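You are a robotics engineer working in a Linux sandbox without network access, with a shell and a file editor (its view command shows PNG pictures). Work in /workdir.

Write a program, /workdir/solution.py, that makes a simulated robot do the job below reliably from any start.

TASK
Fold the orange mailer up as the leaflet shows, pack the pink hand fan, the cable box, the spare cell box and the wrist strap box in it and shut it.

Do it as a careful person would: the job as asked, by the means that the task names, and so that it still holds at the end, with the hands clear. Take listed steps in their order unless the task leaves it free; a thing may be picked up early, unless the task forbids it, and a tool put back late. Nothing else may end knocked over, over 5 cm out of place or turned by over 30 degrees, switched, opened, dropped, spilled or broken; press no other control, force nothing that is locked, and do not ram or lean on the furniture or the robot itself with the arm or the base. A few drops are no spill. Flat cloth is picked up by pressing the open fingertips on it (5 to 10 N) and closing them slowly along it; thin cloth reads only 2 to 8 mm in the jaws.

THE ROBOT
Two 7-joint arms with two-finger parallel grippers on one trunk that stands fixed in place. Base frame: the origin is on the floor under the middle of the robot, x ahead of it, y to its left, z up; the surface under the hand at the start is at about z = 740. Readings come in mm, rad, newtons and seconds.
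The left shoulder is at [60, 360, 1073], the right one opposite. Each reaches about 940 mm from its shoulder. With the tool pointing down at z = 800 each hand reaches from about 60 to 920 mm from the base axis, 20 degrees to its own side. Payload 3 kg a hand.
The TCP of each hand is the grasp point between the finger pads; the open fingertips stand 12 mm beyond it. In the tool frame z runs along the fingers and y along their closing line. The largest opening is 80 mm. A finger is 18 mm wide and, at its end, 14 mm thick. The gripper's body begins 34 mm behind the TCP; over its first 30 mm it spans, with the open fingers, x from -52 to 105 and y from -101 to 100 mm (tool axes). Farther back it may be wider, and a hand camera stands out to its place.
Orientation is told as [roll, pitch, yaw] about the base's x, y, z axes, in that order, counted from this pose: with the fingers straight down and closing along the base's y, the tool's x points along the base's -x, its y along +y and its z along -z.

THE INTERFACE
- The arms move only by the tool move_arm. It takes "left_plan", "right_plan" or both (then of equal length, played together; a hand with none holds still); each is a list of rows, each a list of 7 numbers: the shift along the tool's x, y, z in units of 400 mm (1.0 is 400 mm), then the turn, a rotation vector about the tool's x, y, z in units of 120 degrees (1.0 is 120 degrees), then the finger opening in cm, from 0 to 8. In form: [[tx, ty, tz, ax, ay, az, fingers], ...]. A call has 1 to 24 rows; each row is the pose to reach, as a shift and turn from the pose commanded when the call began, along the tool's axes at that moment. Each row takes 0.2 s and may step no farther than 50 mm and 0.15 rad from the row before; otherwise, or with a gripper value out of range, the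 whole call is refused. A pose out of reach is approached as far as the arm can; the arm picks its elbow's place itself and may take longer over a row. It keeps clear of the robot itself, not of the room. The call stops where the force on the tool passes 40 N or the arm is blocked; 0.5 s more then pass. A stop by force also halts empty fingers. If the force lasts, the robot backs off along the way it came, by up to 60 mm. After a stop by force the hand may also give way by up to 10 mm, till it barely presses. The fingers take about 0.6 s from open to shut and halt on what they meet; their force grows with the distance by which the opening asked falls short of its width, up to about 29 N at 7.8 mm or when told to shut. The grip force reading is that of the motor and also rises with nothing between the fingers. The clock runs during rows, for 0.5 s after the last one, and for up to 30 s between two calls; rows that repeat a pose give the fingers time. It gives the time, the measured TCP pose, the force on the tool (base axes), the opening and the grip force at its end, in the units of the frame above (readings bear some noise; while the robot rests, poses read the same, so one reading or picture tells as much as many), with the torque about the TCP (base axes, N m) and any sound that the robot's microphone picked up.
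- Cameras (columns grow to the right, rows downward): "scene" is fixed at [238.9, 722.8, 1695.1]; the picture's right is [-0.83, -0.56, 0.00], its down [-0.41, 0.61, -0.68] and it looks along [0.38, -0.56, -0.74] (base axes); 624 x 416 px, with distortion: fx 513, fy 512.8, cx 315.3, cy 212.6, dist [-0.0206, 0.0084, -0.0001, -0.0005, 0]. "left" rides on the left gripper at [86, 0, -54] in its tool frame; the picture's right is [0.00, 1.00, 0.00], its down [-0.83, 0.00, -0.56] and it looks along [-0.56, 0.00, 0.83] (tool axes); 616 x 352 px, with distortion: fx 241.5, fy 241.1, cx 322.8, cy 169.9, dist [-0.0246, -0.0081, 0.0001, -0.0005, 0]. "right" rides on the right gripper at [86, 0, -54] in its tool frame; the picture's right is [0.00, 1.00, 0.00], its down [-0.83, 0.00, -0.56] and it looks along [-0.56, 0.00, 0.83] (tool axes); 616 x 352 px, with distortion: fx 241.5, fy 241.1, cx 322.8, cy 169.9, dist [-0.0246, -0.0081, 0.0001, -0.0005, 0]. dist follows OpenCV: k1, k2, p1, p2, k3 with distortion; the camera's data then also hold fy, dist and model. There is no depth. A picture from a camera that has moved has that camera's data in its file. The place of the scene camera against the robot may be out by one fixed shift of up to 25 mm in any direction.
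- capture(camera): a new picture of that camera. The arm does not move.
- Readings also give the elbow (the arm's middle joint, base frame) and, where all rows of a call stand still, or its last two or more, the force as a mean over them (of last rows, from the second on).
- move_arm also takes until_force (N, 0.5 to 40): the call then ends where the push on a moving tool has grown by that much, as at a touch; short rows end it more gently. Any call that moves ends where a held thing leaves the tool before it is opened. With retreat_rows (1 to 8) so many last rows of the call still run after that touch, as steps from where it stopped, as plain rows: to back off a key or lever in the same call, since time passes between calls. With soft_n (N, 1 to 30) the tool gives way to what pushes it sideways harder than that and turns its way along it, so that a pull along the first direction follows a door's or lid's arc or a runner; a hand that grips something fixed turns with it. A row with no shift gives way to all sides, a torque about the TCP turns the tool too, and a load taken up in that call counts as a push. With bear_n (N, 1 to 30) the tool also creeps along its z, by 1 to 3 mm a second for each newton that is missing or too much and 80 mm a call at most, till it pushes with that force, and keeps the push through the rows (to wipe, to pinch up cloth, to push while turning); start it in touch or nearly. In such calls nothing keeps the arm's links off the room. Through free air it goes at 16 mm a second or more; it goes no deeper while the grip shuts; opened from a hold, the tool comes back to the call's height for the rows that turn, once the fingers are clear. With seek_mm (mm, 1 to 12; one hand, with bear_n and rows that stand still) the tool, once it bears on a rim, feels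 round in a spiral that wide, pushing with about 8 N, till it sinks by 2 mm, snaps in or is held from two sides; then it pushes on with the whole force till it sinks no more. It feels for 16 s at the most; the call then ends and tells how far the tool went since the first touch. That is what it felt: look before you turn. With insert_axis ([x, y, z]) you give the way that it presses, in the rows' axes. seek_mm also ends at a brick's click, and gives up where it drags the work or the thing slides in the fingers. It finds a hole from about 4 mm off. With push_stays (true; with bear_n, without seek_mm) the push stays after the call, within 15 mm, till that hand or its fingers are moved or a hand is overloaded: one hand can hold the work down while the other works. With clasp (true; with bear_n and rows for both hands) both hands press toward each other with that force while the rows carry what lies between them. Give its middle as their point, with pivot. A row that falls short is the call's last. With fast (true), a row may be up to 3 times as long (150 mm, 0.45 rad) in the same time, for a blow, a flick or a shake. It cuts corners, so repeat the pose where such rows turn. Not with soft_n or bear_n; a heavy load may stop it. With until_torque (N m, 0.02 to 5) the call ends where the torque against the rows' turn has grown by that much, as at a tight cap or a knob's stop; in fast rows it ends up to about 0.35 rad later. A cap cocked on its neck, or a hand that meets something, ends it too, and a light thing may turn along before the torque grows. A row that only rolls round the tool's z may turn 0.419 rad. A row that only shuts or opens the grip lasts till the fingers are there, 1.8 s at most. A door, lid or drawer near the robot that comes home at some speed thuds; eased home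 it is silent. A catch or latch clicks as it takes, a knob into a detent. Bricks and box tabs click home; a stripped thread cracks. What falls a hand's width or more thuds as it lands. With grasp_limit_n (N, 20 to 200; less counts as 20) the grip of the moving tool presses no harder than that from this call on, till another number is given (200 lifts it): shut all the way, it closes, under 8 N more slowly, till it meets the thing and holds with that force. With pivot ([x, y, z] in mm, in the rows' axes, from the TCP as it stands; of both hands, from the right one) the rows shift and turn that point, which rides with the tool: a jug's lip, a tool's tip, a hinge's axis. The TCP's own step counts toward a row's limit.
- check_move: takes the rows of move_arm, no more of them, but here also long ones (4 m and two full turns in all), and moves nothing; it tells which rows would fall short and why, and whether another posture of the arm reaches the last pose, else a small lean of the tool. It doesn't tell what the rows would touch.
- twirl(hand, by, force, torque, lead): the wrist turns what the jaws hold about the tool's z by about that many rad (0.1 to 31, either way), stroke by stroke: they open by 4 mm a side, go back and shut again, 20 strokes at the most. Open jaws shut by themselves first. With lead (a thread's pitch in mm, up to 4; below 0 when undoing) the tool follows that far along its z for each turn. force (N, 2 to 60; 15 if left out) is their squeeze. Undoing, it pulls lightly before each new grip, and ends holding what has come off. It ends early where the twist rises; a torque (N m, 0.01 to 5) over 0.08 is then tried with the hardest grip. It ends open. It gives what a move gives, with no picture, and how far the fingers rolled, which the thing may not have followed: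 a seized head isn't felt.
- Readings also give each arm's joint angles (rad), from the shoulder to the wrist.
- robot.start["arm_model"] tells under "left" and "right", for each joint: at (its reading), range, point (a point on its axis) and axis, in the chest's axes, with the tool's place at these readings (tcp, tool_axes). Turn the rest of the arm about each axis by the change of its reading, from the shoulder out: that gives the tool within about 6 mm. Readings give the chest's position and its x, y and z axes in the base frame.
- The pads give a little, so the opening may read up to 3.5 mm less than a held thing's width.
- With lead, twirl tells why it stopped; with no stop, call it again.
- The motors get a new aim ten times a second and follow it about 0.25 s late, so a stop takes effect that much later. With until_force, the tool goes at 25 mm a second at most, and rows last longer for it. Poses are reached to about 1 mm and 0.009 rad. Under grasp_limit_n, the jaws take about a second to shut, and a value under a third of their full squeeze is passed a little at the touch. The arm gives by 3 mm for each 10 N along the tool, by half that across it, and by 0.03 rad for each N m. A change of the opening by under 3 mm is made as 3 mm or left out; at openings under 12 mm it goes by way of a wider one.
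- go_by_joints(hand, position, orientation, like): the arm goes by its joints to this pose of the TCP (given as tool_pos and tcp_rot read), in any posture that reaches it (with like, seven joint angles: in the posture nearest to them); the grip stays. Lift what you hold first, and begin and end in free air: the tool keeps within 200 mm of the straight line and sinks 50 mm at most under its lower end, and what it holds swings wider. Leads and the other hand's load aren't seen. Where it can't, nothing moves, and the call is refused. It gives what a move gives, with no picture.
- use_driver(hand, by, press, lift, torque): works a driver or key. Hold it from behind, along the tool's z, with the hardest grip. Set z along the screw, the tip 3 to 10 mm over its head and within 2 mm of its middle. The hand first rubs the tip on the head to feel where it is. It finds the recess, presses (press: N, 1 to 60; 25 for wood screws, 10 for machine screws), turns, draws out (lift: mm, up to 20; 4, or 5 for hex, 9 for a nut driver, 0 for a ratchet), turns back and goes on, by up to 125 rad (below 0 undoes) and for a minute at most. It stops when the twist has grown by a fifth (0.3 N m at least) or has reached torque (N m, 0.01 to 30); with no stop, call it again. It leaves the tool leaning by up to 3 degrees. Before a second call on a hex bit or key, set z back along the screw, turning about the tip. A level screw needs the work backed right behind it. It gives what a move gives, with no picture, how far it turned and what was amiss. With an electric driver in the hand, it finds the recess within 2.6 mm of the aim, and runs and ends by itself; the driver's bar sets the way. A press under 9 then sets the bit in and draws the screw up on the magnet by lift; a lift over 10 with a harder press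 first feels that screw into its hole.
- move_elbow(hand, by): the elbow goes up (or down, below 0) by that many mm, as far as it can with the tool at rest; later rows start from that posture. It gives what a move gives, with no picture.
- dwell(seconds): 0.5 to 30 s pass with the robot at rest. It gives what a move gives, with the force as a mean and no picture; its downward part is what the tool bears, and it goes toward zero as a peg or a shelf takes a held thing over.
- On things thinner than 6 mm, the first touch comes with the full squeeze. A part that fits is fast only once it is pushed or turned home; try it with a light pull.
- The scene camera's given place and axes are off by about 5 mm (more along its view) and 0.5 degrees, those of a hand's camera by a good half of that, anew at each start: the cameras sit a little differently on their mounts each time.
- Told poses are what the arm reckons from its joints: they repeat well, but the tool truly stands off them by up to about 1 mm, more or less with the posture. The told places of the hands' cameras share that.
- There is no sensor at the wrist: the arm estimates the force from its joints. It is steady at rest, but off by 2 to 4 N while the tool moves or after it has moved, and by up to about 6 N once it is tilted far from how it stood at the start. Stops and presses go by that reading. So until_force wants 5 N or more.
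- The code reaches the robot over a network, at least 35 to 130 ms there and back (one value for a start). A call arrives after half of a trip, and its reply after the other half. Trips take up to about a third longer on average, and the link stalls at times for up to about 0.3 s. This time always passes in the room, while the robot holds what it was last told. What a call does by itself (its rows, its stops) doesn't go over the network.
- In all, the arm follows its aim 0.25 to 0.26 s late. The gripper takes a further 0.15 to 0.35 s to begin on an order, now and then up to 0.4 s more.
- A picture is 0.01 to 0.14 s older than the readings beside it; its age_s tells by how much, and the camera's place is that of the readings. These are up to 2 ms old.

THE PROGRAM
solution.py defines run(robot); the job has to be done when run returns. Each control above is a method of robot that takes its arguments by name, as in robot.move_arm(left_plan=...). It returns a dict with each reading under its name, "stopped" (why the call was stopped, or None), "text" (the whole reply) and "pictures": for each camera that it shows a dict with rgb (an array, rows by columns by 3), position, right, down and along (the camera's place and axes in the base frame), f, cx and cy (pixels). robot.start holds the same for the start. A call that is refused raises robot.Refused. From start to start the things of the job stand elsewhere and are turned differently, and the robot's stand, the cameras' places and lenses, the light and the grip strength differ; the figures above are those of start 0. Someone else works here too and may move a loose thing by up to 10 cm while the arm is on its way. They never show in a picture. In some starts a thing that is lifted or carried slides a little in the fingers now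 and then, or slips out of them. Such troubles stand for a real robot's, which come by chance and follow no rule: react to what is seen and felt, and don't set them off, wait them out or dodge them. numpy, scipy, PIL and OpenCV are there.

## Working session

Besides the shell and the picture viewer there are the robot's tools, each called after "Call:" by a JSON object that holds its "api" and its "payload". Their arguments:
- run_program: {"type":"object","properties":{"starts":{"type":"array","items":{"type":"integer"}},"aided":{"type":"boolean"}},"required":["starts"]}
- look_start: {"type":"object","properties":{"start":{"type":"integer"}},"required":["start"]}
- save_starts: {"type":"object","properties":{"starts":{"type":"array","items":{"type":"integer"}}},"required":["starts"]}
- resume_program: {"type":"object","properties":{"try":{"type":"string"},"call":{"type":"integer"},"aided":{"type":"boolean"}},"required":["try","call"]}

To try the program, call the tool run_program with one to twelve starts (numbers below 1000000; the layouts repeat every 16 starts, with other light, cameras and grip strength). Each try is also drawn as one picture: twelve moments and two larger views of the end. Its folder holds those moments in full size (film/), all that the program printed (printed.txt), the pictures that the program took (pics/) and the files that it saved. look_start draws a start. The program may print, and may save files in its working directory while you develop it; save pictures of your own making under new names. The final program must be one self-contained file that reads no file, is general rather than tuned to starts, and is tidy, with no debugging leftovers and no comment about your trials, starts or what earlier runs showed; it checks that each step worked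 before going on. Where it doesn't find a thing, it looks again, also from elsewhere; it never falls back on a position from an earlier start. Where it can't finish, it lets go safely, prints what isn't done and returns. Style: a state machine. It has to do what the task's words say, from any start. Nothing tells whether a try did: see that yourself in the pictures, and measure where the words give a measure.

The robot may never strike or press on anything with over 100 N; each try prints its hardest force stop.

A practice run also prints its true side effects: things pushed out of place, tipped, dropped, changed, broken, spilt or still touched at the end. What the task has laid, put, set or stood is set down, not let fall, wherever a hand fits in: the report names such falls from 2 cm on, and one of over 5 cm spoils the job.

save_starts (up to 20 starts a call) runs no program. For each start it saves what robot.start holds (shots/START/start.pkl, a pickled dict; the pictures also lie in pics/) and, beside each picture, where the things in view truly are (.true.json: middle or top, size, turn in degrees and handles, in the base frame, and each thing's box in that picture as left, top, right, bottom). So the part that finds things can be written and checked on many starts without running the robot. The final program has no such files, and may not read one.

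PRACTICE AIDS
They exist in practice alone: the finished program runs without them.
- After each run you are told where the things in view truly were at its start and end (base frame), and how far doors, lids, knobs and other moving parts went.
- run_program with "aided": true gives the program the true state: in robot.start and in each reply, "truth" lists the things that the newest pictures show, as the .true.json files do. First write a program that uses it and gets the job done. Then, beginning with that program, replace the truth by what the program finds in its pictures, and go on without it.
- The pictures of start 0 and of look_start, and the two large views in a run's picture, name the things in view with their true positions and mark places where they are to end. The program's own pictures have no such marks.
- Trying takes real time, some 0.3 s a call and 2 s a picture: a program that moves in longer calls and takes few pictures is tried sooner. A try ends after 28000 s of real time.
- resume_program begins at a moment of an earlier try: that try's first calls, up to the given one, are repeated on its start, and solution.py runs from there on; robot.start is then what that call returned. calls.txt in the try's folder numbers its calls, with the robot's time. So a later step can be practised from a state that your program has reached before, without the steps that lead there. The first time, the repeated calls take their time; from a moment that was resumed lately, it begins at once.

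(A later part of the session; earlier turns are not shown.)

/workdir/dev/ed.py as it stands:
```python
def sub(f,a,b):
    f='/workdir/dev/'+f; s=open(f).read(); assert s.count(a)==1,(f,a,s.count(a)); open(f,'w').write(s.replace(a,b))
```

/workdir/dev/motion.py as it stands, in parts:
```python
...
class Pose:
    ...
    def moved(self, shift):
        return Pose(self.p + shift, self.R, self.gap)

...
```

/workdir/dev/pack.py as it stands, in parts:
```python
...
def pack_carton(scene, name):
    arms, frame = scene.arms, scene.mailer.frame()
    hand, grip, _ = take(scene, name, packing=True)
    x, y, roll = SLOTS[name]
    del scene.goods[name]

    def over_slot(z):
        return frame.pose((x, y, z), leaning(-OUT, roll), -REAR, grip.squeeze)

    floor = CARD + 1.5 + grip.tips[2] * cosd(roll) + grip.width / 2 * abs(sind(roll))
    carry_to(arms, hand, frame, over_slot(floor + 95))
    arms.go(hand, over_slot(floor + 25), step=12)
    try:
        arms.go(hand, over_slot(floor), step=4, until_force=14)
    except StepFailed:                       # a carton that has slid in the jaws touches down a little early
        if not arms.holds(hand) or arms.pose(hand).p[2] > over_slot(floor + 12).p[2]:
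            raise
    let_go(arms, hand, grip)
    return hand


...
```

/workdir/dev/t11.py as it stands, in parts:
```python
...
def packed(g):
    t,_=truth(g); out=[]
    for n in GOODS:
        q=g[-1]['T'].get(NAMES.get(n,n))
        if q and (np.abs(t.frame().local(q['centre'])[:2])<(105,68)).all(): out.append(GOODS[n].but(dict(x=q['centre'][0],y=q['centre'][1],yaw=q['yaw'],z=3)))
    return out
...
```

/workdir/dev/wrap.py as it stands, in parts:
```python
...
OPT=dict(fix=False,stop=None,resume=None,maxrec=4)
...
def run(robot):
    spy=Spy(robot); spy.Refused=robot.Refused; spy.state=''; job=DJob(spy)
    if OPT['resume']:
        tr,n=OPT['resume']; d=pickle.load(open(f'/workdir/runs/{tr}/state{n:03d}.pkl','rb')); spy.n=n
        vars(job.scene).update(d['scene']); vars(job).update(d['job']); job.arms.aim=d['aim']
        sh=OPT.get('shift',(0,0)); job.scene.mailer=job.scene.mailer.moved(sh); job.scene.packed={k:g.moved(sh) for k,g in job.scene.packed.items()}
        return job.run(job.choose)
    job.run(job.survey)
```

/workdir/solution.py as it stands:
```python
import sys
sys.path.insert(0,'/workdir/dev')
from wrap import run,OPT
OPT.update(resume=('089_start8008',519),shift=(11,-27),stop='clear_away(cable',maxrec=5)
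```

Call:
{"api": "resume_program", "payload": {"try": "089_start8008", "call": 519, "aided": true}}

```text
start 8008: the program ran to its end; ended at 961 s after 64 calls; force stops 0; side effects: none; picture: runs/098_start8008/film.png
truly, at the start (base frame, mm): orange mailer middle [449.0, -10.0, 741.0], turned -107.0 degrees; pink hand fan middle [357.0, 358.0, 765.0], turned 38.0 degrees; orange mailer inside top [453.0, -12.0, 743.0], turned -107.0 degrees; cable box middle [349.0, -369.0, 750.0], turned -157.0 degrees; spare cell box middle [522.0, -360.0, 752.0], turned 44.0 degrees; wrist strap box middle [585.0, -467.0, 749.0], turned 107.0 degrees; orange mailer left outer wall middle [492.0, 134.0, 741.0], turned to 0.0 degrees (shut 90.0, open 0.0); orange mailer left back ear middle [590.0, 95.0, 741.0], turned to 0.0 degrees (shut 90.0, open 0.0); orange mailer back wall middle [551.0, -41.0, 741.0], turned to -0.0 degrees (shut 90.0, open 0.0); orange mailer left wall top middle [504.0, 173.0, 741.0], turned to 0.0 degrees (shut 90.0, open 0.0); orange mailer left front ear middle [389.0, 155.0, 741.0], turned to -0.0 degrees (shut 90.0, open 0.0); orange mailer front wall middle [347.0, 20.0, 741.0], turned to 0.0 degrees (shut 90.0, open 0.0); orange mailer left inner wall middle [516.0, 212.0, 741.0], turned to 0.0 degrees (shut 90.0, open 0.0); orange mailer left lid wing middle [690.0, 53.0, 741.0], turned to 0.0 degrees (shut 90.0, open 0.0); orange mailer lid middle [651.0, -71.0, 741.0], turned to -0.0 degrees (shut 90.0, open 0.0); orange mailer right outer wall middle [405.0, -155.0, 741.0], turned to -0.0 degrees (shut 90.0, open 0.0)
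truly, at the end (base frame, mm): orange mailer middle [500.0, -12.0, 741.0], turned -84.0 degrees; pink hand fan middle [539.0, 2.0, 768.0], turned -84.0 degrees; orange mailer inside top [504.0, -12.0, 743.0], turned -84.0 degrees; cable box middle [380.0, -369.0, 750.0], turned -157.0 degrees; spare cell box middle [470.0, 56.0, 755.0], turned 6.0 degrees; wrist strap box middle [585.0, -467.0, 749.0], turned 107.0 degrees; orange mailer left lid wing middle [557.0, 125.0, 885.0], turned to 0.1 degrees (shut 90.0, open 0.0); orange mailer right lid wing middle [584.0, -135.0, 885.0], turned to -1.3 degrees (shut 90.0, open 0.0); orange mailer right wall top middle [511.0, -122.0, 817.0], turned to 89.6 degrees (shut 90.0, open 0.0); orange mailer left wall top middle [488.0, 97.0, 817.0], turned to 90.2 degrees (shut 90.0, open 0.0); orange mailer right outer wall middle [511.0, -125.0, 779.0], turned to 89.6 degrees (shut 90.0, open 0.0); orange mailer right inner wall middle [511.0, -118.0, 780.0], turned to 89.8 degrees (shut 90.0, open 0.0); orange mailer left outer wall middle [488.0, 101.0, 779.0], turned to 89.6 degrees (shut 90.0, open 0.0); orange mailer tuck flap middle [570.0, -5.0, 985.0], turned to 3.0 degrees (shut 90.0, open 0.0); orange mailer left inner wall middle [489.0, 94.0, 779.0], turned to 89.2 degrees (shut 90.0, open 0.0); orange mailer lid middle [570.0, -5.0, 884.0], turned to -0.3 degrees (shut 90.0, open 0.0)
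truly, parts that move: orange mailer left outer wall turns from 90 (shut) to 0 (open) degrees: 0 at the start, 0 to 90.3 on the way, 89.6 at the end; orange mailer left back ear turns from 90 (shut) to 0 (open) degrees: 0 at the start, -23.3 to 141 on the way, 89.6 at the end; orange mailer back wall turns from 90 (shut) to 0 (open) degrees: -0 at the start, -0 to 146 on the way, 89.3 at the end; orange mailer left wall top turns from 90 (shut) to 0 (open) degrees: 0 at the start, 0 to 99.6 on the way, 90.2 at the end; orange mailer left front ear turns from 90 (shut) to 0 (open) degrees: -0 at the start, -19.7 to 145.9 on the way, 89.6 at the end; orange mailer front wall turns from 90 (shut) to 0 (open) degrees: 0 at the start, 0 to 143.7 on the way, 89.4 at the end; orange mailer left inner wall turns from 90 (shut) to 0 (open) degrees: 0 at the start, 0 to 106.4 on the way, 89.2 at the end; orange mailer left lid wing turns from 90 (shut) to 0 (open) degrees: 0 at the start, 0 to 0.1 on the way, 0.1 at the end
```

```bash
cd /workdir && cp dev/old/solution_087.py solution.py && cut -c1-150 runs/098_start8008/log.txt | grep -v 'l\[-30' | head -70
```

```text
## 519 stow_fan(hand fan) t=871
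520  r[11.4,-39.3,131.8]F[0,-2,1]g50 B=89 F=89 Lfe=90 Rfe=90
521  r[10.7,-39.5,47.8]F[0,-2,2]g50 
522  r[6.9,6.2,48.5]F[-1,-2,1]g50 M[500,-12,741]-84t0  rsw13
523  r[5.2,-15.9,141.8]F[-1,-1,0]g50 tuck=3
524  r[16.3,-57.4,149.8]F[0,-1,0]g80 
525  r[30.5,-58.6,152.2]F[-3,-2,0]g80 
527  r[284.5,-85.8,212.3]F[-1,-1,1]g80 
528  l[-289.5,-66.2,271.1]F[0,-1,2]g80 r[312.7,-129.1,272.0]F[-1,-1,1]g80 
531  l[-278.6,43.6,272.1]F[1,-2,1]g80 r[324.6,-18.4,272.0]F[-2,-2,2]g80 
532  l[-278.2,43.8,271.4]F[1,-2,1]g80 r[324.4,-19.2,272.0]F[-1,-2,1]g80 
  seen 500,-10,-84 agree 0.95 err 0.1,1.5,0.0  hand[-10, 40]
## 534 pack(spare cell box) t=895
535  r[311.7,116.1,200.7]F[-1,-3,1]g52 
536  r[312.1,116.2,110.0]F[-2,-2,1]g52 
537  r[312.1,116.0,109.8]F[-2,-2,0]g52 
539  r[312.3,117.4,54.9]F[-2,-2,2]g52 
541  r[312.9,116.7,52.2]F[-1,-1,2]g52 
542  r[313.2,117.3,20.2]F[0,-3,0]g52 
543  r[313.3,117.3,20.2]F[0,-3,0]g24 
544  r[107.6,-33.4,124.7]F[-1,-1,1]g24 
545  r[-63.4,-20.1,122.2]F[0,-2,1]g24  rsw15
547  r[-63.2,-21.1,52.3]F[-3,-1,3]g24  rsw18
548  r[-63.0,-20.5,26.8]F[-3,-1,2]g24  rsw19
549  r[-63.1,-20.6,27.2]F[-3,-1,3]g30  rsw19
550  r[-54.2,-20.2,49.7]F[-2,-3,0]g30  rsw18
551  r[-54.4,-21.0,135.1]F[-1,-1,-1]g30  rsw14
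552  r[-1.6,-49.3,149.9]F[-3,0,2]g80 
553  r[13.7,-49.0,152.2]F[-2,-2,2]g80 
555  r[268.2,-49.5,212.4]F[-2,-2,2]g80 
556  l[-312.2,-57.8,271.2]F[0,-1,1]g80 r[290.4,-120.6,271.7]F[-1,0,1]g80  rsw-13
  seen 500,-10,-84 agree 0.93 err -0.0,1.9,0.1  hand[-9, 40] spar[-79, -22]
## 562 clear_away(cable box) t=933
563  r[339.1,-184.0,200.1]F[0,-1,0]g64  rsw-23
564  r[338.7,-183.1,110.0]F[-2,-1,0]g64  rJ4=2.92
565  r[338.9,-183.1,109.5]F[-1,-2,0]g64  rJ4=2.93
567  r[337.8,-183.4,55.7]F[-2,-2,1]g64 
569  r[338.1,-184.2,51.4]F[0,-1,1]g64 
570  r[338.3,-183.8,20.0]F[0,-1,1]g64 
571  r[338.2,-183.8,20.0]F[0,-1,1]g35 
572  r[341.2,-152.1,31.0]F[0,-4,1]g35  rsw13
573  r[341.3,-152.5,21.1]F[0,-1,1]g35  rsw14
574  r[341.3,-152.5,21.0]F[0,-2,1]g42  rsw14
575  r[340.2,-147.7,43.9]F[1,-3,-1]g42  rsw12
576  r[339.7,-147.6,135.3]F[1,-1,0]g42  rsw-14
577  l[-312.6,-57.5,271.5]F[0,0,0]g80 r[290.2,-121.0,272.2]F[-1,-2,2]g80  rsw-14
  seen 500,-10,-84 agree 0.94 err -0.1,1.6,0.1 
## 583 pack(cable box) t=961
```

```bash
cd /workdir/dev && python - <<'P'
from ed import sub
sub('wrap.py',"        job.scene.mailer=job.scene.mailer.moved(OPT.get('shift',(0,0)))\n","        sh=OPT.get('shift',(0,0)); job.scene.mailer=job.scene.mailer.moved(sh); job.scene.packed={k:g.moved(sh) for k,g in job.scene.packed.items()}\n")
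P
cd .. && dev/use "resume=('089_start8008',519),shift=(11,-27),stop='clear_away(cable',maxrec=5"
```

```text
(no output)
```

Call:
{"api": "resume_program", "payload": {"try": "089_start8008", "call": 519, "aided": true}}

```text
start 8008: the program ran to its end; ended at 997 s after 85 calls; force stops 1, the hardest at 49 N; side effects: none; picture: runs/099_start8008/film.png
truly, at the start (base frame, mm): orange mailer middle [449.0, -10.0, 741.0], turned -107.0 degrees; pink hand fan middle [357.0, 358.0, 765.0], turned 38.0 degrees; orange mailer inside top [453.0, -12.0, 743.0], turned -107.0 degrees; cable box middle [349.0, -369.0, 750.0], turned -157.0 degrees; spare cell box middle [522.0, -360.0, 752.0], turned 44.0 degrees; wrist strap box middle [585.0, -467.0, 749.0], turned 107.0 degrees; orange mailer left outer wall middle [492.0, 134.0, 741.0], turned to 0.0 degrees (shut 90.0, open 0.0); orange mailer left back ear middle [590.0, 95.0, 741.0], turned to 0.0 degrees (shut 90.0, open 0.0); orange mailer back wall middle [551.0, -41.0, 741.0], turned to -0.0 degrees (shut 90.0, open 0.0); orange mailer left wall top middle [504.0, 173.0, 741.0], turned to 0.0 degrees (shut 90.0, open 0.0); orange mailer left front ear middle [389.0, 155.0, 741.0], turned to -0.0 degrees (shut 90.0, open 0.0); orange mailer front wall middle [347.0, 20.0, 741.0], turned to 0.0 degrees (shut 90.0, open 0.0); orange mailer left inner wall middle [516.0, 212.0, 741.0], turned to 0.0 degrees (shut 90.0, open 0.0); orange mailer left lid wing middle [690.0, 53.0, 741.0], turned to 0.0 degrees (shut 90.0, open 0.0); orange mailer lid middle [651.0, -71.0, 741.0], turned to -0.0 degrees (shut 90.0, open 0.0); orange mailer right outer wall middle [405.0, -155.0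, 741.0], turned to -0.0 degrees (shut 90.0, open 0.0)
truly, at the end (base frame, mm): orange mailer middle [482.0, -8.0, 741.0], turned -90.0 degrees; pink hand fan middle [511.0, -2.0, 768.0], turned -91.0 degrees; orange mailer inside top [486.0, -8.0, 743.0], turned -90.0 degrees; cable box middle [349.0, -369.0, 750.0], turned -157.0 degrees; spare cell box middle [459.0, 58.0, 755.0], turned 0.0 degrees; wrist strap box middle [585.0, -467.0, 749.0], turned 107.0 degrees; orange mailer right lid wing middle [554.0, -139.0, 885.0], turned to -1.3 degrees (shut 90.0, open 0.0); orange mailer left lid wing middle [554.0, 122.0, 885.0], turned to 0.1 degrees (shut 90.0, open 0.0); orange mailer right wall top middle [482.0, -119.0, 817.0], turned to 89.6 degrees (shut 90.0, open 0.0); orange mailer left wall top middle [482.0, 102.0, 817.0], turned to 90.2 degrees (shut 90.0, open 0.0); orange mailer right outer wall middle [482.0, -122.0, 779.0], turned to 89.6 degrees (shut 90.0, open 0.0); orange mailer left outer wall middle [482.0, 105.0, 779.0], turned to 89.6 degrees (shut 90.0, open 0.0); orange mailer right inner wall middle [482.0, -115.0, 780.0], turned to 89.8 degrees (shut 90.0, open 0.0); orange mailer left inner wall middle [482.0, 98.0, 779.0], turned to 89.2 degrees (shut 90.0, open 0.0); orange mailer tuck flap middle [555.0, -9.0, 985.0], turned to 3.0 degrees (shut 90.0, open 0.0); orange mailer lid middle [554.0, -9.0, 884.0], turned to -0.7 degrees (shut 90.0, open 0.0)
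truly, parts that move: orange mailer left outer wall turns from 90 (shut) to 0 (open) degrees: 0 at the start, 0 to 89.6 on the way, 89.6 at the end; orange mailer left back ear turns from 90 (shut) to 0 (open) degrees: 0 at the start, 0 to 89.6 on the way, 89.6 at the end; orange mailer back wall turns from 90 (shut) to 0 (open) degrees: -0 at the start, -0 to 89.3 on the way, 89.3 at the end; orange mailer left wall top turns from 90 (shut) to 0 (open) degrees: 0 at the start, 0 to 90.2 on the way, 90.2 at the end; orange mailer left front ear turns from 90 (shut) to 0 (open) degrees: -0 at the start, -0 to 89.6 on the way, 89.6 at the end; orange mailer front wall turns from 90 (shut) to 0 (open) degrees: 0 at the start, 0 to 89.4 on the way, 89.4 at the end; orange mailer left inner wall turns from 90 (shut) to 0 (open) degrees: 0 at the start, 0 to 89.2 on the way, 89.2 at the end; orange mailer left lid wing turns from 90 (shut) to 0 (open) degrees: 0 at the start, 0 to 0.1 on the way, 0.1 at the end
FAIL pack(spare cell box) stopped in row 6 (right hand): the force on the tool passed its limit
```

```bash
cd /workdir && cp dev/old/solution_087.py solution.py && cut -c1-190 runs/099_start8008/log.txt | grep -v 'l\[-30' | head -70
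```

```text
## 519 pack(spare cell box) t=871
520  r[302.0,166.3,200.7]F[0,-3,1]g52 
521  r[302.1,166.4,109.9]F[0,-2,1]g52 
522  r[302.2,166.2,109.7]F[0,-2,1]g52 
523  cap Rbe=90
524  r[302.7,167.7,56.4]F[-1,-2,2]g52 B=89
526  r[302.2,166.8,51.8]F[-1,-1,1]g52 
527  r[302.4,167.1,19.9]F[0,-2,1]g52 
528  r[302.4,167.1,19.8]F[-1,-2,1]g24 
529  r[232.8,-29.7,125.4]F[0,-1,-1]g24 F=89
530  r[-37.0,-9.7,122.0]F[-1,0,1]g24 
532  r[-36.5,-9.2,58.1]F[-2,-1,1]g24  !stopped in row 6 (right hand): the force on the tool passed its limit at 49 N (the readings are from after the stop); the commanded pose is now the me
## FAIL pack(spare cell box): stopped in row 6 (right hand): the force on the tool passed its limit at 49 N (the readings are from after the stop); the commanded pose is now the measured one
## 532 recover t=892
533  r[94.4,-19.1,124.1]F[-3,-1,0]g24 
534  r[274.1,-32.5,125.3]F[-3,-3,0]g24 
535  r[355.2,98.5,126.1]F[0,-3,-1]g24 
536  r[302.3,168.3,20.5]F[1,-1,6]g24 
538  l[-316.6,19.5,325.1]F[0,-3,0]g80 
539  r[302.3,168.0,20.3]F[1,-2,2]g40 
540  r[302.1,166.6,72.8]F[0,-3,-1]g40 
541  l[-316.2,19.7,325.0]F[0,-3,0]g80 r[302.8,166.9,298.8]F[-1,0,-2]g40 
543  r[301.3,20.1,272.0]F[-3,-1,1]g80 
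544  l[-277.7,-79.0,271.2]F[1,-1,-1]g80 r[328.8,-79.2,271.4]F[-2,0,1]g80 
547  l[-277.5,31.9,271.7]F[1,-1,0]g80 r[329.0,31.9,271.7]F[-1,-3,2]g80 
548  r[328.9,31.4,271.3]F[-1,-2,2]g80 
549  l[-277.5,31.4,271.6]F[1,-1,0]g80 r[328.9,31.4,271.3]F[-1,-2,2]g80 
  seen 482,-7,-90 agree 0.93 err -0.3,0.8,-0.0 
## 551 search_goods(1) t=929
552  r[268.8,-50.8,211.9]F[0,-2,0]g80 
553  r[0.1,-50.0,150.2]F[-1,-3,1]g80 
554  r[14.2,-50.4,151.9]F[-2,0,1]g80 
555  cap Lfe=90
556  r[-21.3,-50.3,151.9]F[0,-2,0]g80 
558  r[-55.3,-50.4,151.9]F[-1,-3,1]g80 
560  r[269.9,-50.4,211.8]F[-3,-2,1]g80 
561  l[-374.3,-48.8,342.1]F[1,-2,1]g80 r[425.3,-48.8,342.2]F[-1,-2,1]g80  lsw-19
562  cap Lbe=90
564  l[-277.3,31.6,271.9]F[0,1,0]g80 r[328.7,31.8,272.0]F[-3,-2,2]g80 
567  l[-394.6,111.4,342.8]F[3,-1,0]g80 r[445.7,111.4,342.6]F[0,-2,1]g80 
  seen 482,-7,-90 agree 0.94 err 0.1,1.5,0.0 
## 576 pack(spare cell box) t=959
577  r[300.6,168.9,199.7]F[0,-2,2]g52 
578  r[300.9,169.0,110.3]F[-1,-1,1]g52 
579  r[301.0,168.9,109.9]F[-2,-2,1]g52 
581  r[301.8,170.0,55.4]F[1,0,1]g52 
583  r[301.1,169.4,51.4]F[-1,-2,2]g52 
584  r[301.1,169.9,19.2]F[0,-2,2]g52 
585  r[301.2,169.9,19.2]F[-1,-2,2]g24 
586  r[181.3,-39.7,125.3]F[0,-2,1]g24 
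587  r[-62.8,-21.3,122.2]F[-2,-1,2]g24 
589  r[-63.5,-20.6,52.3]F[0,-1,2]g24  rsw14
590  r[-63.4,-20.8,27.0]F[0,0,2]g24  rsw15
591  r[-63.1,-20.6,27.4]F[-3,-1,3]g30  rsw16
592  r[-53.9,-20.6,49.8]F[-2,-2,0]g30  rsw15
593  r[-54.1,-21.6,134.7]F[-2,-1,0]g30 
594  r[-1.4,-49.4,149.9]F[-2,-2,0]g80 
595  r[13.5,-49.4,151.7]F[-1,-1,1]g80 
597  r[268.8,-50.3,212.5]F[-1,-3,0]g80 
  seen 482,-6,-90 agree 0.94 err 0.3,1.5,0.1  hand[-6, 29] spar[-64, -24]
## 604 clear_away(cable box) t=997
```

```bash
cd /workdir/dev && python - <<'P'
from ed import sub
sub('pack.py','over_slot(floor + 25), step=12','over_slot(floor + 52), step=12')
P
cd .. && dev/use "maxrec=14"
```

```text
(no output)
```

Call:
{"api": "run_program", "payload": {"starts": [94,111,8008,201], "aided": true}}

```text
start 94: the program ran to its end; ended at 1074 s after 599 calls; force stops 1, the hardest at 43 N; side effects: none; picture: runs/100_start94/film.png
truly, at the start (base frame, mm): orange mailer middle [415.0, -29.0, 741.0], turned -78.0 degrees; pink hand fan middle [422.0, 288.0, 765.0], turned -11.0 degrees; orange mailer inside top [418.0, -28.0, 743.0], turned -78.0 degrees; cable box middle [707.0, -285.0, 750.0], turned -163.0 degrees; spare cell box middle [678.0, -428.0, 752.0], turned -146.0 degrees; wrist strap box middle [437.0, -384.0, 749.0], turned 53.0 degrees; orange mailer back wall middle [519.0, -6.0, 741.0], turned to -0.0 degrees (shut 90.0, open 0.0); orange mailer left back ear middle [487.0, 132.0, 741.0], turned to 0.0 degrees (shut 90.0, open 0.0); orange mailer lid middle [621.0, 16.0, 741.0], turned to -0.0 degrees (shut 90.0, open 0.0); orange mailer left lid wing middle [594.0, 144.0, 741.0], turned to 0.0 degrees (shut 90.0, open 0.0); orange mailer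 left outer wall middle [382.0, 119.0, 741.0], turned to 0.0 degrees (shut 90.0, open 0.0); orange mailer right back ear middle [548.0, -145.0, 741.0], turned to 0.0 degrees (shut 90.0, open 0.0); orange mailer left wall top middle [374.0, 159.0, 741.0], turned to 0.0 degrees (shut 90.0, open 0.0); orange mailer right lid wing middle [650.0, -111.0, 741.0], turned to 0.0 degrees (shut 90.0, open 0.0); orange mailer tuck flap middle [720.0, 38.0, 741.0], turned to -0.0 degrees (shut 90.0, open 0.0); orange mailer left inner wall middle [365.0, 198.0, 741.0], turned to 0.0 degrees (shut 90.0, open 0.0)
truly, at the end (base frame, mm): orange mailer right wall top middle [449.0, -143.0, 817.0], turned to 86.6 degrees (shut 90.0, open 0.0); orange mailer left wall top middle [453.0, 78.0, 817.0], turned to 89.7 degrees (shut 90.0, open 0.0); orange mailer right outer wall middle [449.0, -146.0, 779.0], turned to 89.6 degrees (shut 90.0, open 0.0); orange mailer left outer wall middle [453.0, 81.0, 779.0], turned to 89.6 degrees (shut 90.0, open 0.0); orange mailer right inner wall middle [449.0, -139.0, 780.0], turned to 92.8 degrees (shut 90.0, open 0.0); orange mailer left inner wall middle [453.0, 74.0, 780.0], turned to 89.7 degrees (shut 90.0, open 0.0); orange mailer lid middle [452.0, -32.0, 814.0], turned to 91.3 degrees (shut 90.0, open 0.0); orange mailer back wall middle [520.0, -34.0, 779.0], turned to 90.7 degrees (shut 90.0, open 0.0); mailer leaflet middle [814.0, 376.0, 873.0], turned -92.0 degrees; orange mailer front wall middle [382.0, -31.0, 779.0], turned to 89.3 degrees (shut 90.0, open 0.0); orange bush middle [470.0, 626.0, 748.0], turned -91.0 degrees; blue cell middle [613.0, 626.0, 776.0], turned -93.0 degrees; thumb nut middle [403.0, 625.0, 750.0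], turned -85.0 degrees
truly, parts that move: orange mailer back wall turns from 90 (shut) to 0 (open) degrees: -0 at the start, -0 to 146.2 on the way, 90.7 at the end; orange mailer left back ear turns from 90 (shut) to 0 (open) degrees: 0 at the start, -24.1 to 142.9 on the way, 89.6 at the end; orange mailer lid turns from 90 (shut) to 0 (open) degrees: -0 at the start, -1.1 to 91.3 on the way, 91.3 at the end; orange mailer left lid wing turns from 90 (shut) to 0 (open) degrees: 0 at the start, 0 to 145.5 on the way, 89.2 at the end; orange mailer left outer wall turns from 90 (shut) to 0 (open) degrees: 0 at the start, 0 to 90.3 on the way, 89.6 at the end; orange mailer right back ear turns from 90 (shut) to 0 (open) degrees: 0 at the start, -24.1 to 142.1 on the way, 89.6 at the end; orange mailer left wall top turns from 90 (shut) to 0 (open) degrees: 0 at the start, 0 to 99.5 on the way, 89.7 at the end; orange mailer right lid wing turns from 90 (shut) to 0 (open) degrees: 0 at the start, 0 to 146.2 on the way, 89.2 at the end
FAIL raise_flap(front) the edge slipped off the fingers
FAIL lock_side(-1) stopped in row 2 (right hand): the force on the tool passed its limit

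start 111: the program ran to its end; ended at 1004 s after 534 calls; force stops 0; side effects: none; picture: runs/100_start111/film.png
truly, at the start (base frame, mm): orange mailer middle [503.0, -149.0, 741.0], turned -69.0 degrees; pink hand fan middle [370.0, 307.0, 765.0], turned 25.0 degrees; orange mailer inside top [507.0, -148.0, 743.0], turned -69.0 degrees; cable box middle [518.0, -533.0, 750.0], turned 19.0 degrees; spare cell box middle [410.0, -436.0, 752.0], turned -143.0 degrees; wrist strap box middle [590.0, -476.0, 749.0], turned -78.0 degrees; orange mailer right front ear middle [454.0, -318.0, 741.0], turned to -0.0 degrees (shut 90.0, open 0.0); orange mailer left outer wall middle [451.0, -8.0, 741.0], turned to 0.0 degrees (shut 90.0, open 0.0); orange mailer left wall top middle [436.0, 30.0, 741.0], turned to 0.0 degrees (shut 90.0, open 0.0); orange mailer left back ear middle [553.0, 20.0, 741.0], turned to 0.0 degrees (shut 90.0, open 0.0); orange mailer right wall top middle [571.0, -329.0, 741.0], turned to 0.0 degrees (shut 90.0, open 0.0); orange mailer right inner wall middle [585.0, -367.0, 741.0], turned to 0.0 degrees (shut 90.0, open 0.0); orange mailer right outer wall middle [556.0, -291.0, 741.0], turned to 0.0 degrees (shut 90.0, open 0.0); orange mailer left inner wall middle [422.0, 68.0, 741.0], turned to 0.0 degrees (shut 90.0, open 0.0); orange mailer left front ear middle [355.0, -54.0, 741.0], turned to -0.0 degrees (shut 90.0, open 0.0); orange mailer front wall middle [404.0, -186.0, 741.0], turned to 0.0 degrees (shut 90.0, open 0.0)
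truly, at the end (base frame, mm): orange mailer right wall top middle [447.0, -163.0, 816.0], turned to 90.9 degrees (shut 90.0, open 0.0); orange mailer left wall top middle [448.0, 57.0, 817.0], turned to 89.8 degrees (shut 90.0, open 0.0); orange mailer right outer wall middle [447.0, -166.0, 779.0], turned to 89.6 degrees (shut 90.0, open 0.0); orange mailer left outer wall middle [448.0, 61.0, 779.0], turned to 89.6 degrees (shut 90.0, open 0.0); orange mailer right inner wall middle [447.0, -159.0, 779.0], turned to 88.6 degrees (shut 90.0, open 0.0); orange mailer left lid wing middle [449.0, 50.0, 786.0], turned to 89.2 degrees (shut 90.0, open 0.0); orange mailer left inner wall middle [448.0, 54.0, 780.0], turned to 89.6 degrees (shut 90.0, open 0.0); mailer leaflet middle [754.0, 359.0, 873.0], turned -89.0 degrees; orange mailer lid middle [448.0, -53.0, 814.0], turned to 91.2 degrees (shut 90.0, open 0.0); orange mailer front wall middle [378.0, -52.0, 779.0], turned to 89.3 degrees (shut 90.0, open 0.0); blue cell middle [563.0, 576.0, 776.0], turned -93.0 degrees; orange bush middle [420.0, 576.0, 748.0], turned -91.0 degrees; thumb nut middle [353.0, 575.0, 750.0], turned -85.0 degrees
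truly, parts that move: orange mailer right front ear turns from 90 (shut) to 0 (open) degrees: -0 at the start, -21.3 to 145.8 on the way, 89.6 at the end; orange mailer left outer wall turns from 90 (shut) to 0 (open) degrees: 0 at the start, 0 to 90.3 on the way, 89.6 at the end; orange mailer left wall top turns from 90 (shut) to 0 (open) degrees: 0 at the start, 0 to 98.6 on the way, 89.8 at the end; orange mailer left back ear turns from 90 (shut) to 0 (open) degrees: 0 at the start, -22.1 to 141.9 on the way, 89.6 at the end; orange mailer right wall top turns from 90 (shut) to 0 (open) degrees: 0 at the start, 0 to 96.3 on the way, 90.9 at the end; orange mailer right inner wall turns from 90 (shut) to 0 (open) degrees: 0 at the start, 0 to 109.7 on the way, 88.6 at the end; orange mailer right outer wall turns from 90 (shut) to 0 (open) degrees: 0 at the start, 0 to 90.3 on the way, 89.6 at the end; orange mailer left inner wall turns from 90 (shut) to 0 (open) degrees: 0 at the start, 0 to 108.8 on the way, 89.6 at the end

start 8008: the program ran to its end; ended at 921 s after 549 calls; force stops 2, the hardest at 40 N; side effects: none; picture: runs/100_start8008/film.png
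truly, at the start (base frame, mm): orange mailer middle [449.0, -10.0, 741.0], turned -107.0 degrees; pink hand fan middle [357.0, 358.0, 765.0], turned 38.0 degrees; orange mailer inside top [453.0, -12.0, 743.0], turned -107.0 degrees; cable box middle [349.0, -369.0, 750.0], turned -157.0 degrees; spare cell box middle [522.0, -360.0, 752.0], turned 44.0 degrees; wrist strap box middle [585.0, -467.0, 749.0], turned 107.0 degrees; orange mailer left outer wall middle [492.0, 134.0, 741.0], turned to 0.0 degrees (shut 90.0, open 0.0); orange mailer left back ear middle [590.0, 95.0, 741.0], turned to 0.0 degrees (shut 90.0, open 0.0); orange mailer back wall middle [551.0, -41.0, 741.0], turned to -0.0 degrees (shut 90.0, open 0.0); orange mailer left wall top middle [504.0, 173.0, 741.0], turned to 0.0 degrees (shut 90.0, open 0.0); orange mailer left front ear middle [389.0, 155.0, 741.0], turned to -0.0 degrees (shut 90.0, open 0.0); orange mailer front wall middle [347.0, 20.0, 741.0], turned to 0.0 degrees (shut 90.0, open 0.0); orange mailer left inner wall middle [516.0, 212.0, 741.0], turned to 0.0 degrees (shut 90.0, open 0.0); orange mailer left lid wing middle [690.0, 53.0, 741.0], turned to 0.0 degrees (shut 90.0, open 0.0); orange mailer lid middle [651.0, -71.0, 741.0], turned to -0.0 degrees (shut 90.0, open 0.0); orange mailer right outer wall middle [405.0, -155.0, 741.0], turned to -0.0 degrees (shut 90.0, open 0.0)
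truly, at the end (base frame, mm): orange mailer middle [489.0, -39.0, 741.0], turned -90.0 degrees; pink hand fan middle [517.0, -32.0, 768.0], turned -90.0 degrees; orange mailer inside top [493.0, -39.0, 743.0], turned -90.0 degrees; cable box middle [465.0, -23.0, 753.0], turned 180.0 degrees; spare cell box middle [469.0, 27.0, 755.0], turned 1.0 degrees; wrist strap box middle [451.0, -179.0, 749.0], turned 163.0 degrees; orange mailer right lid wing middle [559.0, -170.0, 885.0], turned to 0.1 degrees (shut 90.0, open 0.0); orange mailer left lid wing middle [561.0, 91.0, 885.0], turned to 0.1 degrees (shut 90.0, open 0.0); orange mailer right wall top middle [489.0, -149.0, 817.0], turned to 80.0 degrees (shut 90.0, open 0.0); orange mailer left wall top middle [490.0, 72.0, 817.0], turned to 90.3 degrees (shut 90.0, open 0.0); orange mailer tuck flap middle [559.0, -39.0, 985.0], turned to 3.0 degrees (shut 90.0, open 0.0); orange mailer right outer wall middle [489.0, -152.0, 779.0], turned to 89.7 degrees (shut 90.0, open 0.0); orange mailer left outer wall middle [490.0, 75.0, 779.0], turned to 89.6 degrees (shut 90.0, open 0.0); orange mailer right inner wall middle [489.0, -145.0, 781.0], turned to 99.4 degrees (shut 90.0, open 0.0); orange mailer left inner wall middle [490.0, 68.0, 779.0], turned to 89.1 degrees (shut 90.0, open 0.0); orange mailer lid middle [560.0, -39.0, 884.0], turned to 0.0 degrees (shut 90.0, open 0.0)
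truly, parts that move: orange mailer left outer wall turns from 90 (shut) to 0 (open) degrees: 0 at the start, 0 to 90.3 on the way, 89.6 at the end; orange mailer left back ear turns from 90 (shut) to 0 (open) degrees: 0 at the start, -21.3 to 141.6 on the way, 89.6 at the end; orange mailer back wall turns from 90 (shut) to 0 (open) degrees: -0 at the start, -0 to 145.2 on the way, 89.3 at the end; orange mailer left wall top turns from 90 (shut) to 0 (open) degrees: 0 at the start, 0 to 99.3 on the way, 90.3 at the end; orange mailer left front ear turns from 90 (shut) to 0 (open) degrees: -0 at the start, -21.9 to 145.7 on the way, 89.6 at the end; orange mailer front wall turns from 90 (shut) to 0 (open) degrees: 0 at the start, 0 to 144.5 on the way, 89.9 at the end; orange mailer left inner wall turns from 90 (shut) to 0 (open) degrees: 0 at the start, 0 to 109.5 on the way, 89.1 at the end; orange mailer left lid wing turns from 90 (shut) to 0 (open) degrees: 0 at the start, 0 to 0.1 on the way, 0.1 at the end
FAIL pack(wrist strap box) stopped in row 12 (right hand): the held thing left the tool; the comm
FAIL clear_away(wrist strap box) the hand can't get at the wrist strap box
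Not done: the wrist strap box is not packed, the mailer is not shut

start 201: the program ran to its end; ended at 1166 s after 639 calls; force stops 3, the hardest at 40 N; side effects: none; picture: runs/100_start201/film.png
truly, at the start (base frame, mm): orange mailer middle [528.0, -112.0, 741.0], turned 47.0 degrees; pink hand fan middle [613.0, 361.0, 765.0], turned 32.0 degrees; orange mailer inside top [526.0, -110.0, 743.0], turned 47.0 degrees; cable box middle [598.0, -365.0, 750.0], turned 81.0 degrees; spare cell box middle [684.0, -410.0, 752.0], turned 109.0 degrees; wrist strap box middle [705.0, -336.0, 749.0], turned -9.0 degrees; orange mailer left front ear middle [509.0, -288.0, 741.0], turned to -0.0 degrees (shut 90.0, open 0.0); orange mailer left wall top middle [398.0, -253.0, 741.0], turned to 0.0 degrees (shut 90.0, open 0.0); orange mailer right back ear middle [548.0, 63.0, 741.0], turned to 0.0 degrees (shut 90.0, open 0.0); orange mailer left outer wall middle [426.0, -223.0, 741.0], turned to 0.0 degrees (shut 90.0, open 0.0); orange mailer left inner wall middle [370.0, -282.0, 741.0], turned to 0.0 degrees (shut 90.0, open 0.0); orange mailer front wall middle [606.0, -185.0, 741.0], turned to 0.0 degrees (shut 90.0, open 0.0); orange mailer right lid wing middle [462.0, 128.0, 741.0], turned to 0.0 degrees (shut 90.0, open 0.0); orange mailer right wall top middle [659.0, 28.0, 741.0], turned to 0.0 degrees (shut 90.0, open 0.0); orange mailer right outer wall middle [631.0, -2.0, 741.0], turned to -0.0 degrees (shut 90.0, open 0.0); orange mailer right inner wall middle [687.0, 58.0, 741.0], turned to 0.0 degrees (shut 90.0, open 0.0)
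truly, at the end (base frame, mm): orange mailer right wall top middle [479.0, -149.0, 817.0], turned to 85.8 degrees (shut 90.0, open 0.0); orange mailer left wall top middle [485.0, 72.0, 816.0], turned to 94.0 degrees (shut 90.0, open 0.0); orange mailer right outer wall middle [479.0, -152.0, 779.0], turned to 89.7 degrees (shut 90.0, open 0.0); orange mailer left outer wall middle [485.0, 75.0, 779.0], turned to 89.7 degrees (shut 90.0, open 0.0); orange mailer left lid wing middle [485.0, 64.0, 786.0], turned to 88.5 degrees (shut 90.0, open 0.0); orange mailer right inner wall middle [479.0, -145.0, 780.0], turned to 93.6 degrees (shut 90.0, open 0.0); orange mailer left inner wall middle [485.0, 68.0, 779.0], turned to 86.2 degrees (shut 90.0, open 0.0); orange mailer lid middle [482.0, -39.0, 814.0], turned to 91.3 degrees (shut 90.0, open 0.0); orange mailer front wall middle [412.0, -37.0, 779.0], turned to 89.3 degrees (shut 90.0, open 0.0); mailer leaflet middle [881.0, 347.0, 873.0], turned -99.0 degrees
truly, parts that move: orange mailer left front ear turns from 90 (shut) to 0 (open) degrees: -0 at the start, -21.5 to 147.8 on the way, 89.6 at the end; orange mailer left wall top turns from 90 (shut) to 0 (open) degrees: 0 at the start, 0 to 99.2 on the way, 94 at the end; orange mailer right back ear turns from 90 (shut) to 0 (open) degrees: 0 at the start, -21.4 to 141.5 on the way, 89.6 at the end; orange mailer left outer wall turns from 90 (shut) to 0 (open) degrees: 0 at the start, 0 to 90.3 on the way, 89.7 at the end; orange mailer left inner wall turns from 90 (shut) to 0 (open) degrees: 0 at the start, 0 to 109.5 on the way, 86.2 at the end; orange mailer front wall turns from 90 (shut) to 0 (open) degrees: 0 at the start, 0 to 144.4 on the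 way, 89.3 at the end; orange mailer right lid wing turns from 90 (shut) to 0 (open) degrees: 0 at the start, 0 to 145 on the way, 89.2 at the end; orange mailer right wall top turns from 90 (shut) to 0 (open) degrees: 0 at the start, 0 to 86.9 on the way, 85.8 at the end
FAIL raise_flap(front) stopped in row 5 (left hand): the force on the tool passed its limit a
FAIL raise_flap(front) stopped in row 7 (left hand): the force on the tool passed its limit a
FAIL raise_flap(front) stopped in row 4 (left hand): the force on the tool passed its limit a
FAIL pack(spare cell box) stopped in row 7 (right hand): the held thing left the tool; the comma
```

```bash
cd /workdir && cp dev/old/solution_087.py solution.py && dev/s 100 && for d in runs/100*; do echo "=== $d"; awk '/^## [0-9]+ (turn_ears|lock_side)/{n=0; on=1; next} on{n++; if($0~/\]g3 /) last=$2; if(n==9){print last; on=0}}' $d/log.txt | tr '\n' ' '; echo; grep -E '^[0-9]+ +[lr]\[[^]]*,(38[89]|39[012])\.[0-9]\]' $d/log.txt | cut -c1-130 | head -6; done
```

```text
== runs/100_start111
 | 0 survey | 15 flap(front) | 38 mv(front) | 51 flap(tuck) | 69 mv(front) | 85 park(fan) | 104 raise_back(1) | 132 ears(1) | 168 ears(-1) | 202 lock(1) | 265 lock(-1) | 328 pack(fan) | 358 stow_fan(fan) | 373 pack(cell) | 401 pack(cable) | 429 pack(strap) A0.92 | 461 wing(1) | 479 wing(-1) | 498 shut(1) Rw=111/89 Lw=110/89 | end 534
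== runs/100_start201
 | 0 survey | 15 flap(front) | FAIL flap(front): stopped in row 5 (left hand): the force on the tool passed its limit at 40 N  | 27 recover | 39 flap(front) | FAIL flap(front): stopped in row 7 (left hand): the force on the tool passed its limit at 40 N  | 50 recover | 62 flap(front) | FAIL flap(front): stopped in row 4 (left hand): the force on the tool passed its limit at 40 N  | 74 recover | 86 flap(front) | 107 mv(front) | 120 flap(tuck) | 140 mv(front) | 155 raise_back(1) | 183 ears(1) | 219 ears(-1) | 254 lock(1) | 308 lock(-1) | 385 pack(fan) | 415 stow_fan(fan) | 430 pack(cell) | FAIL pack(cell): stopped in row 7 (right hand): the held thing left the tool; the commanded pos | 441 recover | 454 search_goods(1) | 479 pack(cell) | 511 pack(cable) | 540 pack(strap) | 568 wing(1) | 586 wing(-1) Lw=88/83 | 604 shut(1) Rw=60/89 Lw=46/88 | end 639
== runs/100_start8008
 | 0 survey | 15 flap(front) | 37 mv(front) | 49 flap(tuck) | 68 mv(front) | 84 park(cell) | 107 raise_back(1) | 135 ears(1) | 170 ears(-1) | 204 lock(1) | 261 lock(-1) ERR0.7,2.5,-0.4 | 324 park(fan) ERR0.6,2.3,-0.4 | 346 pack(fan) | 375 stow_fan(fan) | 394 pack(cell) | 423 park(cable) | 444 pack(cable) ERR0.7,2.8,-0.5 | 472 pack(strap) | FAIL pack(strap): stopped in row 12 (right hand): the held thing left the tool; the commanded p | 483 recover ERR0.6,2.4,-0.5 A0.92 | 500 search_goods(3) ERR0.7,2.8,-0.4 A0.92 | 525 park(strap) | FAIL park(strap): the hand can't get at the strap | 531 recover ERR0.7,2.7,-0.5 | 544 give_up | end 549
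== runs/100_start94
 | 0 survey | 15 flap(front) | FAIL flap(front): the edge slipped off the fingers | 25 recover | 36 flap(front) | 59 mv(front) | 71 flap(tuck) | 88 mv(front) | 100 park(fan) | 118 park(strap) | 136 raise_back(1) | 163 ears(1) | 199 ears(-1) | 235 lock(1) | 296 lock(-1) | FAIL lock(-1): stopped in row 2 (right hand): the force on the tool passed its limit at 43 N (t | 321 recover Lfe=105/87 Ltop=-9/56 Lin=104/36 | 339 lock(-1) | 386 pack(fan) | 415 stow_fan(fan) | 433 pack(cell) | 467 pack(cable) | 496 pack(strap) ERR-2.3,0.5,-0.8 | 527 wing(1) | 545 wing(-1) Lw=86/84 | 563 shut(1) Rw=58/89 Lw=57/89 | end 599
=== runs/100_start111
l[-87.8,-69.4,44.0]F[-1,3,24]g3 r[87.3,-69.2,44.1]F[2,4,28]g3 l[-88.4,-69.7,44.0]F[1,2,25]g3 r[85.9,-69.7,44.4]F[-1,4,25]g3 
32  r[253.8,-78.5,390.0]F[1,1,-1]g80  rsw66
33  r[254.0,-78.6,389.8]F[0,0,2]g80 
79  r[301.4,41.0,390.3]F[-1,0,-1]g80  rJ3=2.18 rsw45
80  r[301.9,41.4,389.8]F[1,1,1]g80 
161  r[302.1,47.5,390.2]F[0,-1,1]g80  rsw32
162  r[301.5,47.5,389.8]F[1,1,2]g80 
=== runs/100_start201
l[-87.5,-69.4,43.6]F[-2,3,22]g3 r[86.8,-71.5,43.7]F[0,4,24]g3 l[-87.8,-68.9,43.8]F[3,3,24]g3 r[86.8,-70.2,43.8]F[-3,4,25]g3 
135  l[84.1,294.6,390.6]F[0,-1,-1]g80  lJ3=2.12 lsw39
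136  l[83.7,294.3,389.6]F[1,-1,-1]g80 
212  r[303.5,26.5,390.0]F[1,1,0]g80  rsw38
213  r[303.2,26.5,389.3]F[0,1,1]g80 
248  l[-303.7,13.9,389.6]F[0,2,0]g80  lsw42
249  l[-303.3,13.4,390.1]F[0,0,0]g80 
=== runs/100_start8008
l[-88.2,-69.5,43.7]F[3,1,23]g3 r[85.5,-70.7,44.1]F[1,2,24]g3 l[-87.7,-70.6,43.8]F[0,4,23]g3 r[85.6,-68.1,44.1]F[-4,0,22]g3 
32  l[-303.1,-52.3,390.0]F[-1,0,-1]g80  lJ3=2.09 lsw69
33  l[-302.8,-51.9,389.7]F[-1,-1,0]g80 
78  r[301.5,20.8,390.2]F[0,-2,2]g80  rJ3=2.08 rsw49
79  r[302.6,19.8,389.7]F[-1,0,2]g80 
164  r[302.7,21.4,390.2]F[-1,-2,0]g80  rsw36
165  r[302.6,21.3,389.8]F[-1,-2,3]g80 
=== runs/100_start94
l[-87.9,-69.8,43.9]F[4,2,19]g3 r[85.7,-70.2,43.5]F[0,1,25]g3 l[-87.8,-69.3,44.1]F[4,2,20]g3 r[86.8,-68.9,43.4]F[-3,5,20]g3 r[85.9,-68.6,43.8]F[1,2,28]g3 
54  r[312.5,2.3,390.1]F[2,0,-1]g80  rJ3=2.09 rsw68
55  r[311.6,2.8,389.8]F[1,0,0]g80 
192  r[303.7,23.0,390.0]F[1,0,-1]g80  rsw38
193  r[303.5,23.2,389.7]F[1,1,0]g80 
229  l[-304.4,26.1,390.8]F[0,0,-1]g80  lsw46
230  l[-303.6,26.1,389.8]F[0,2,1]g80 
```

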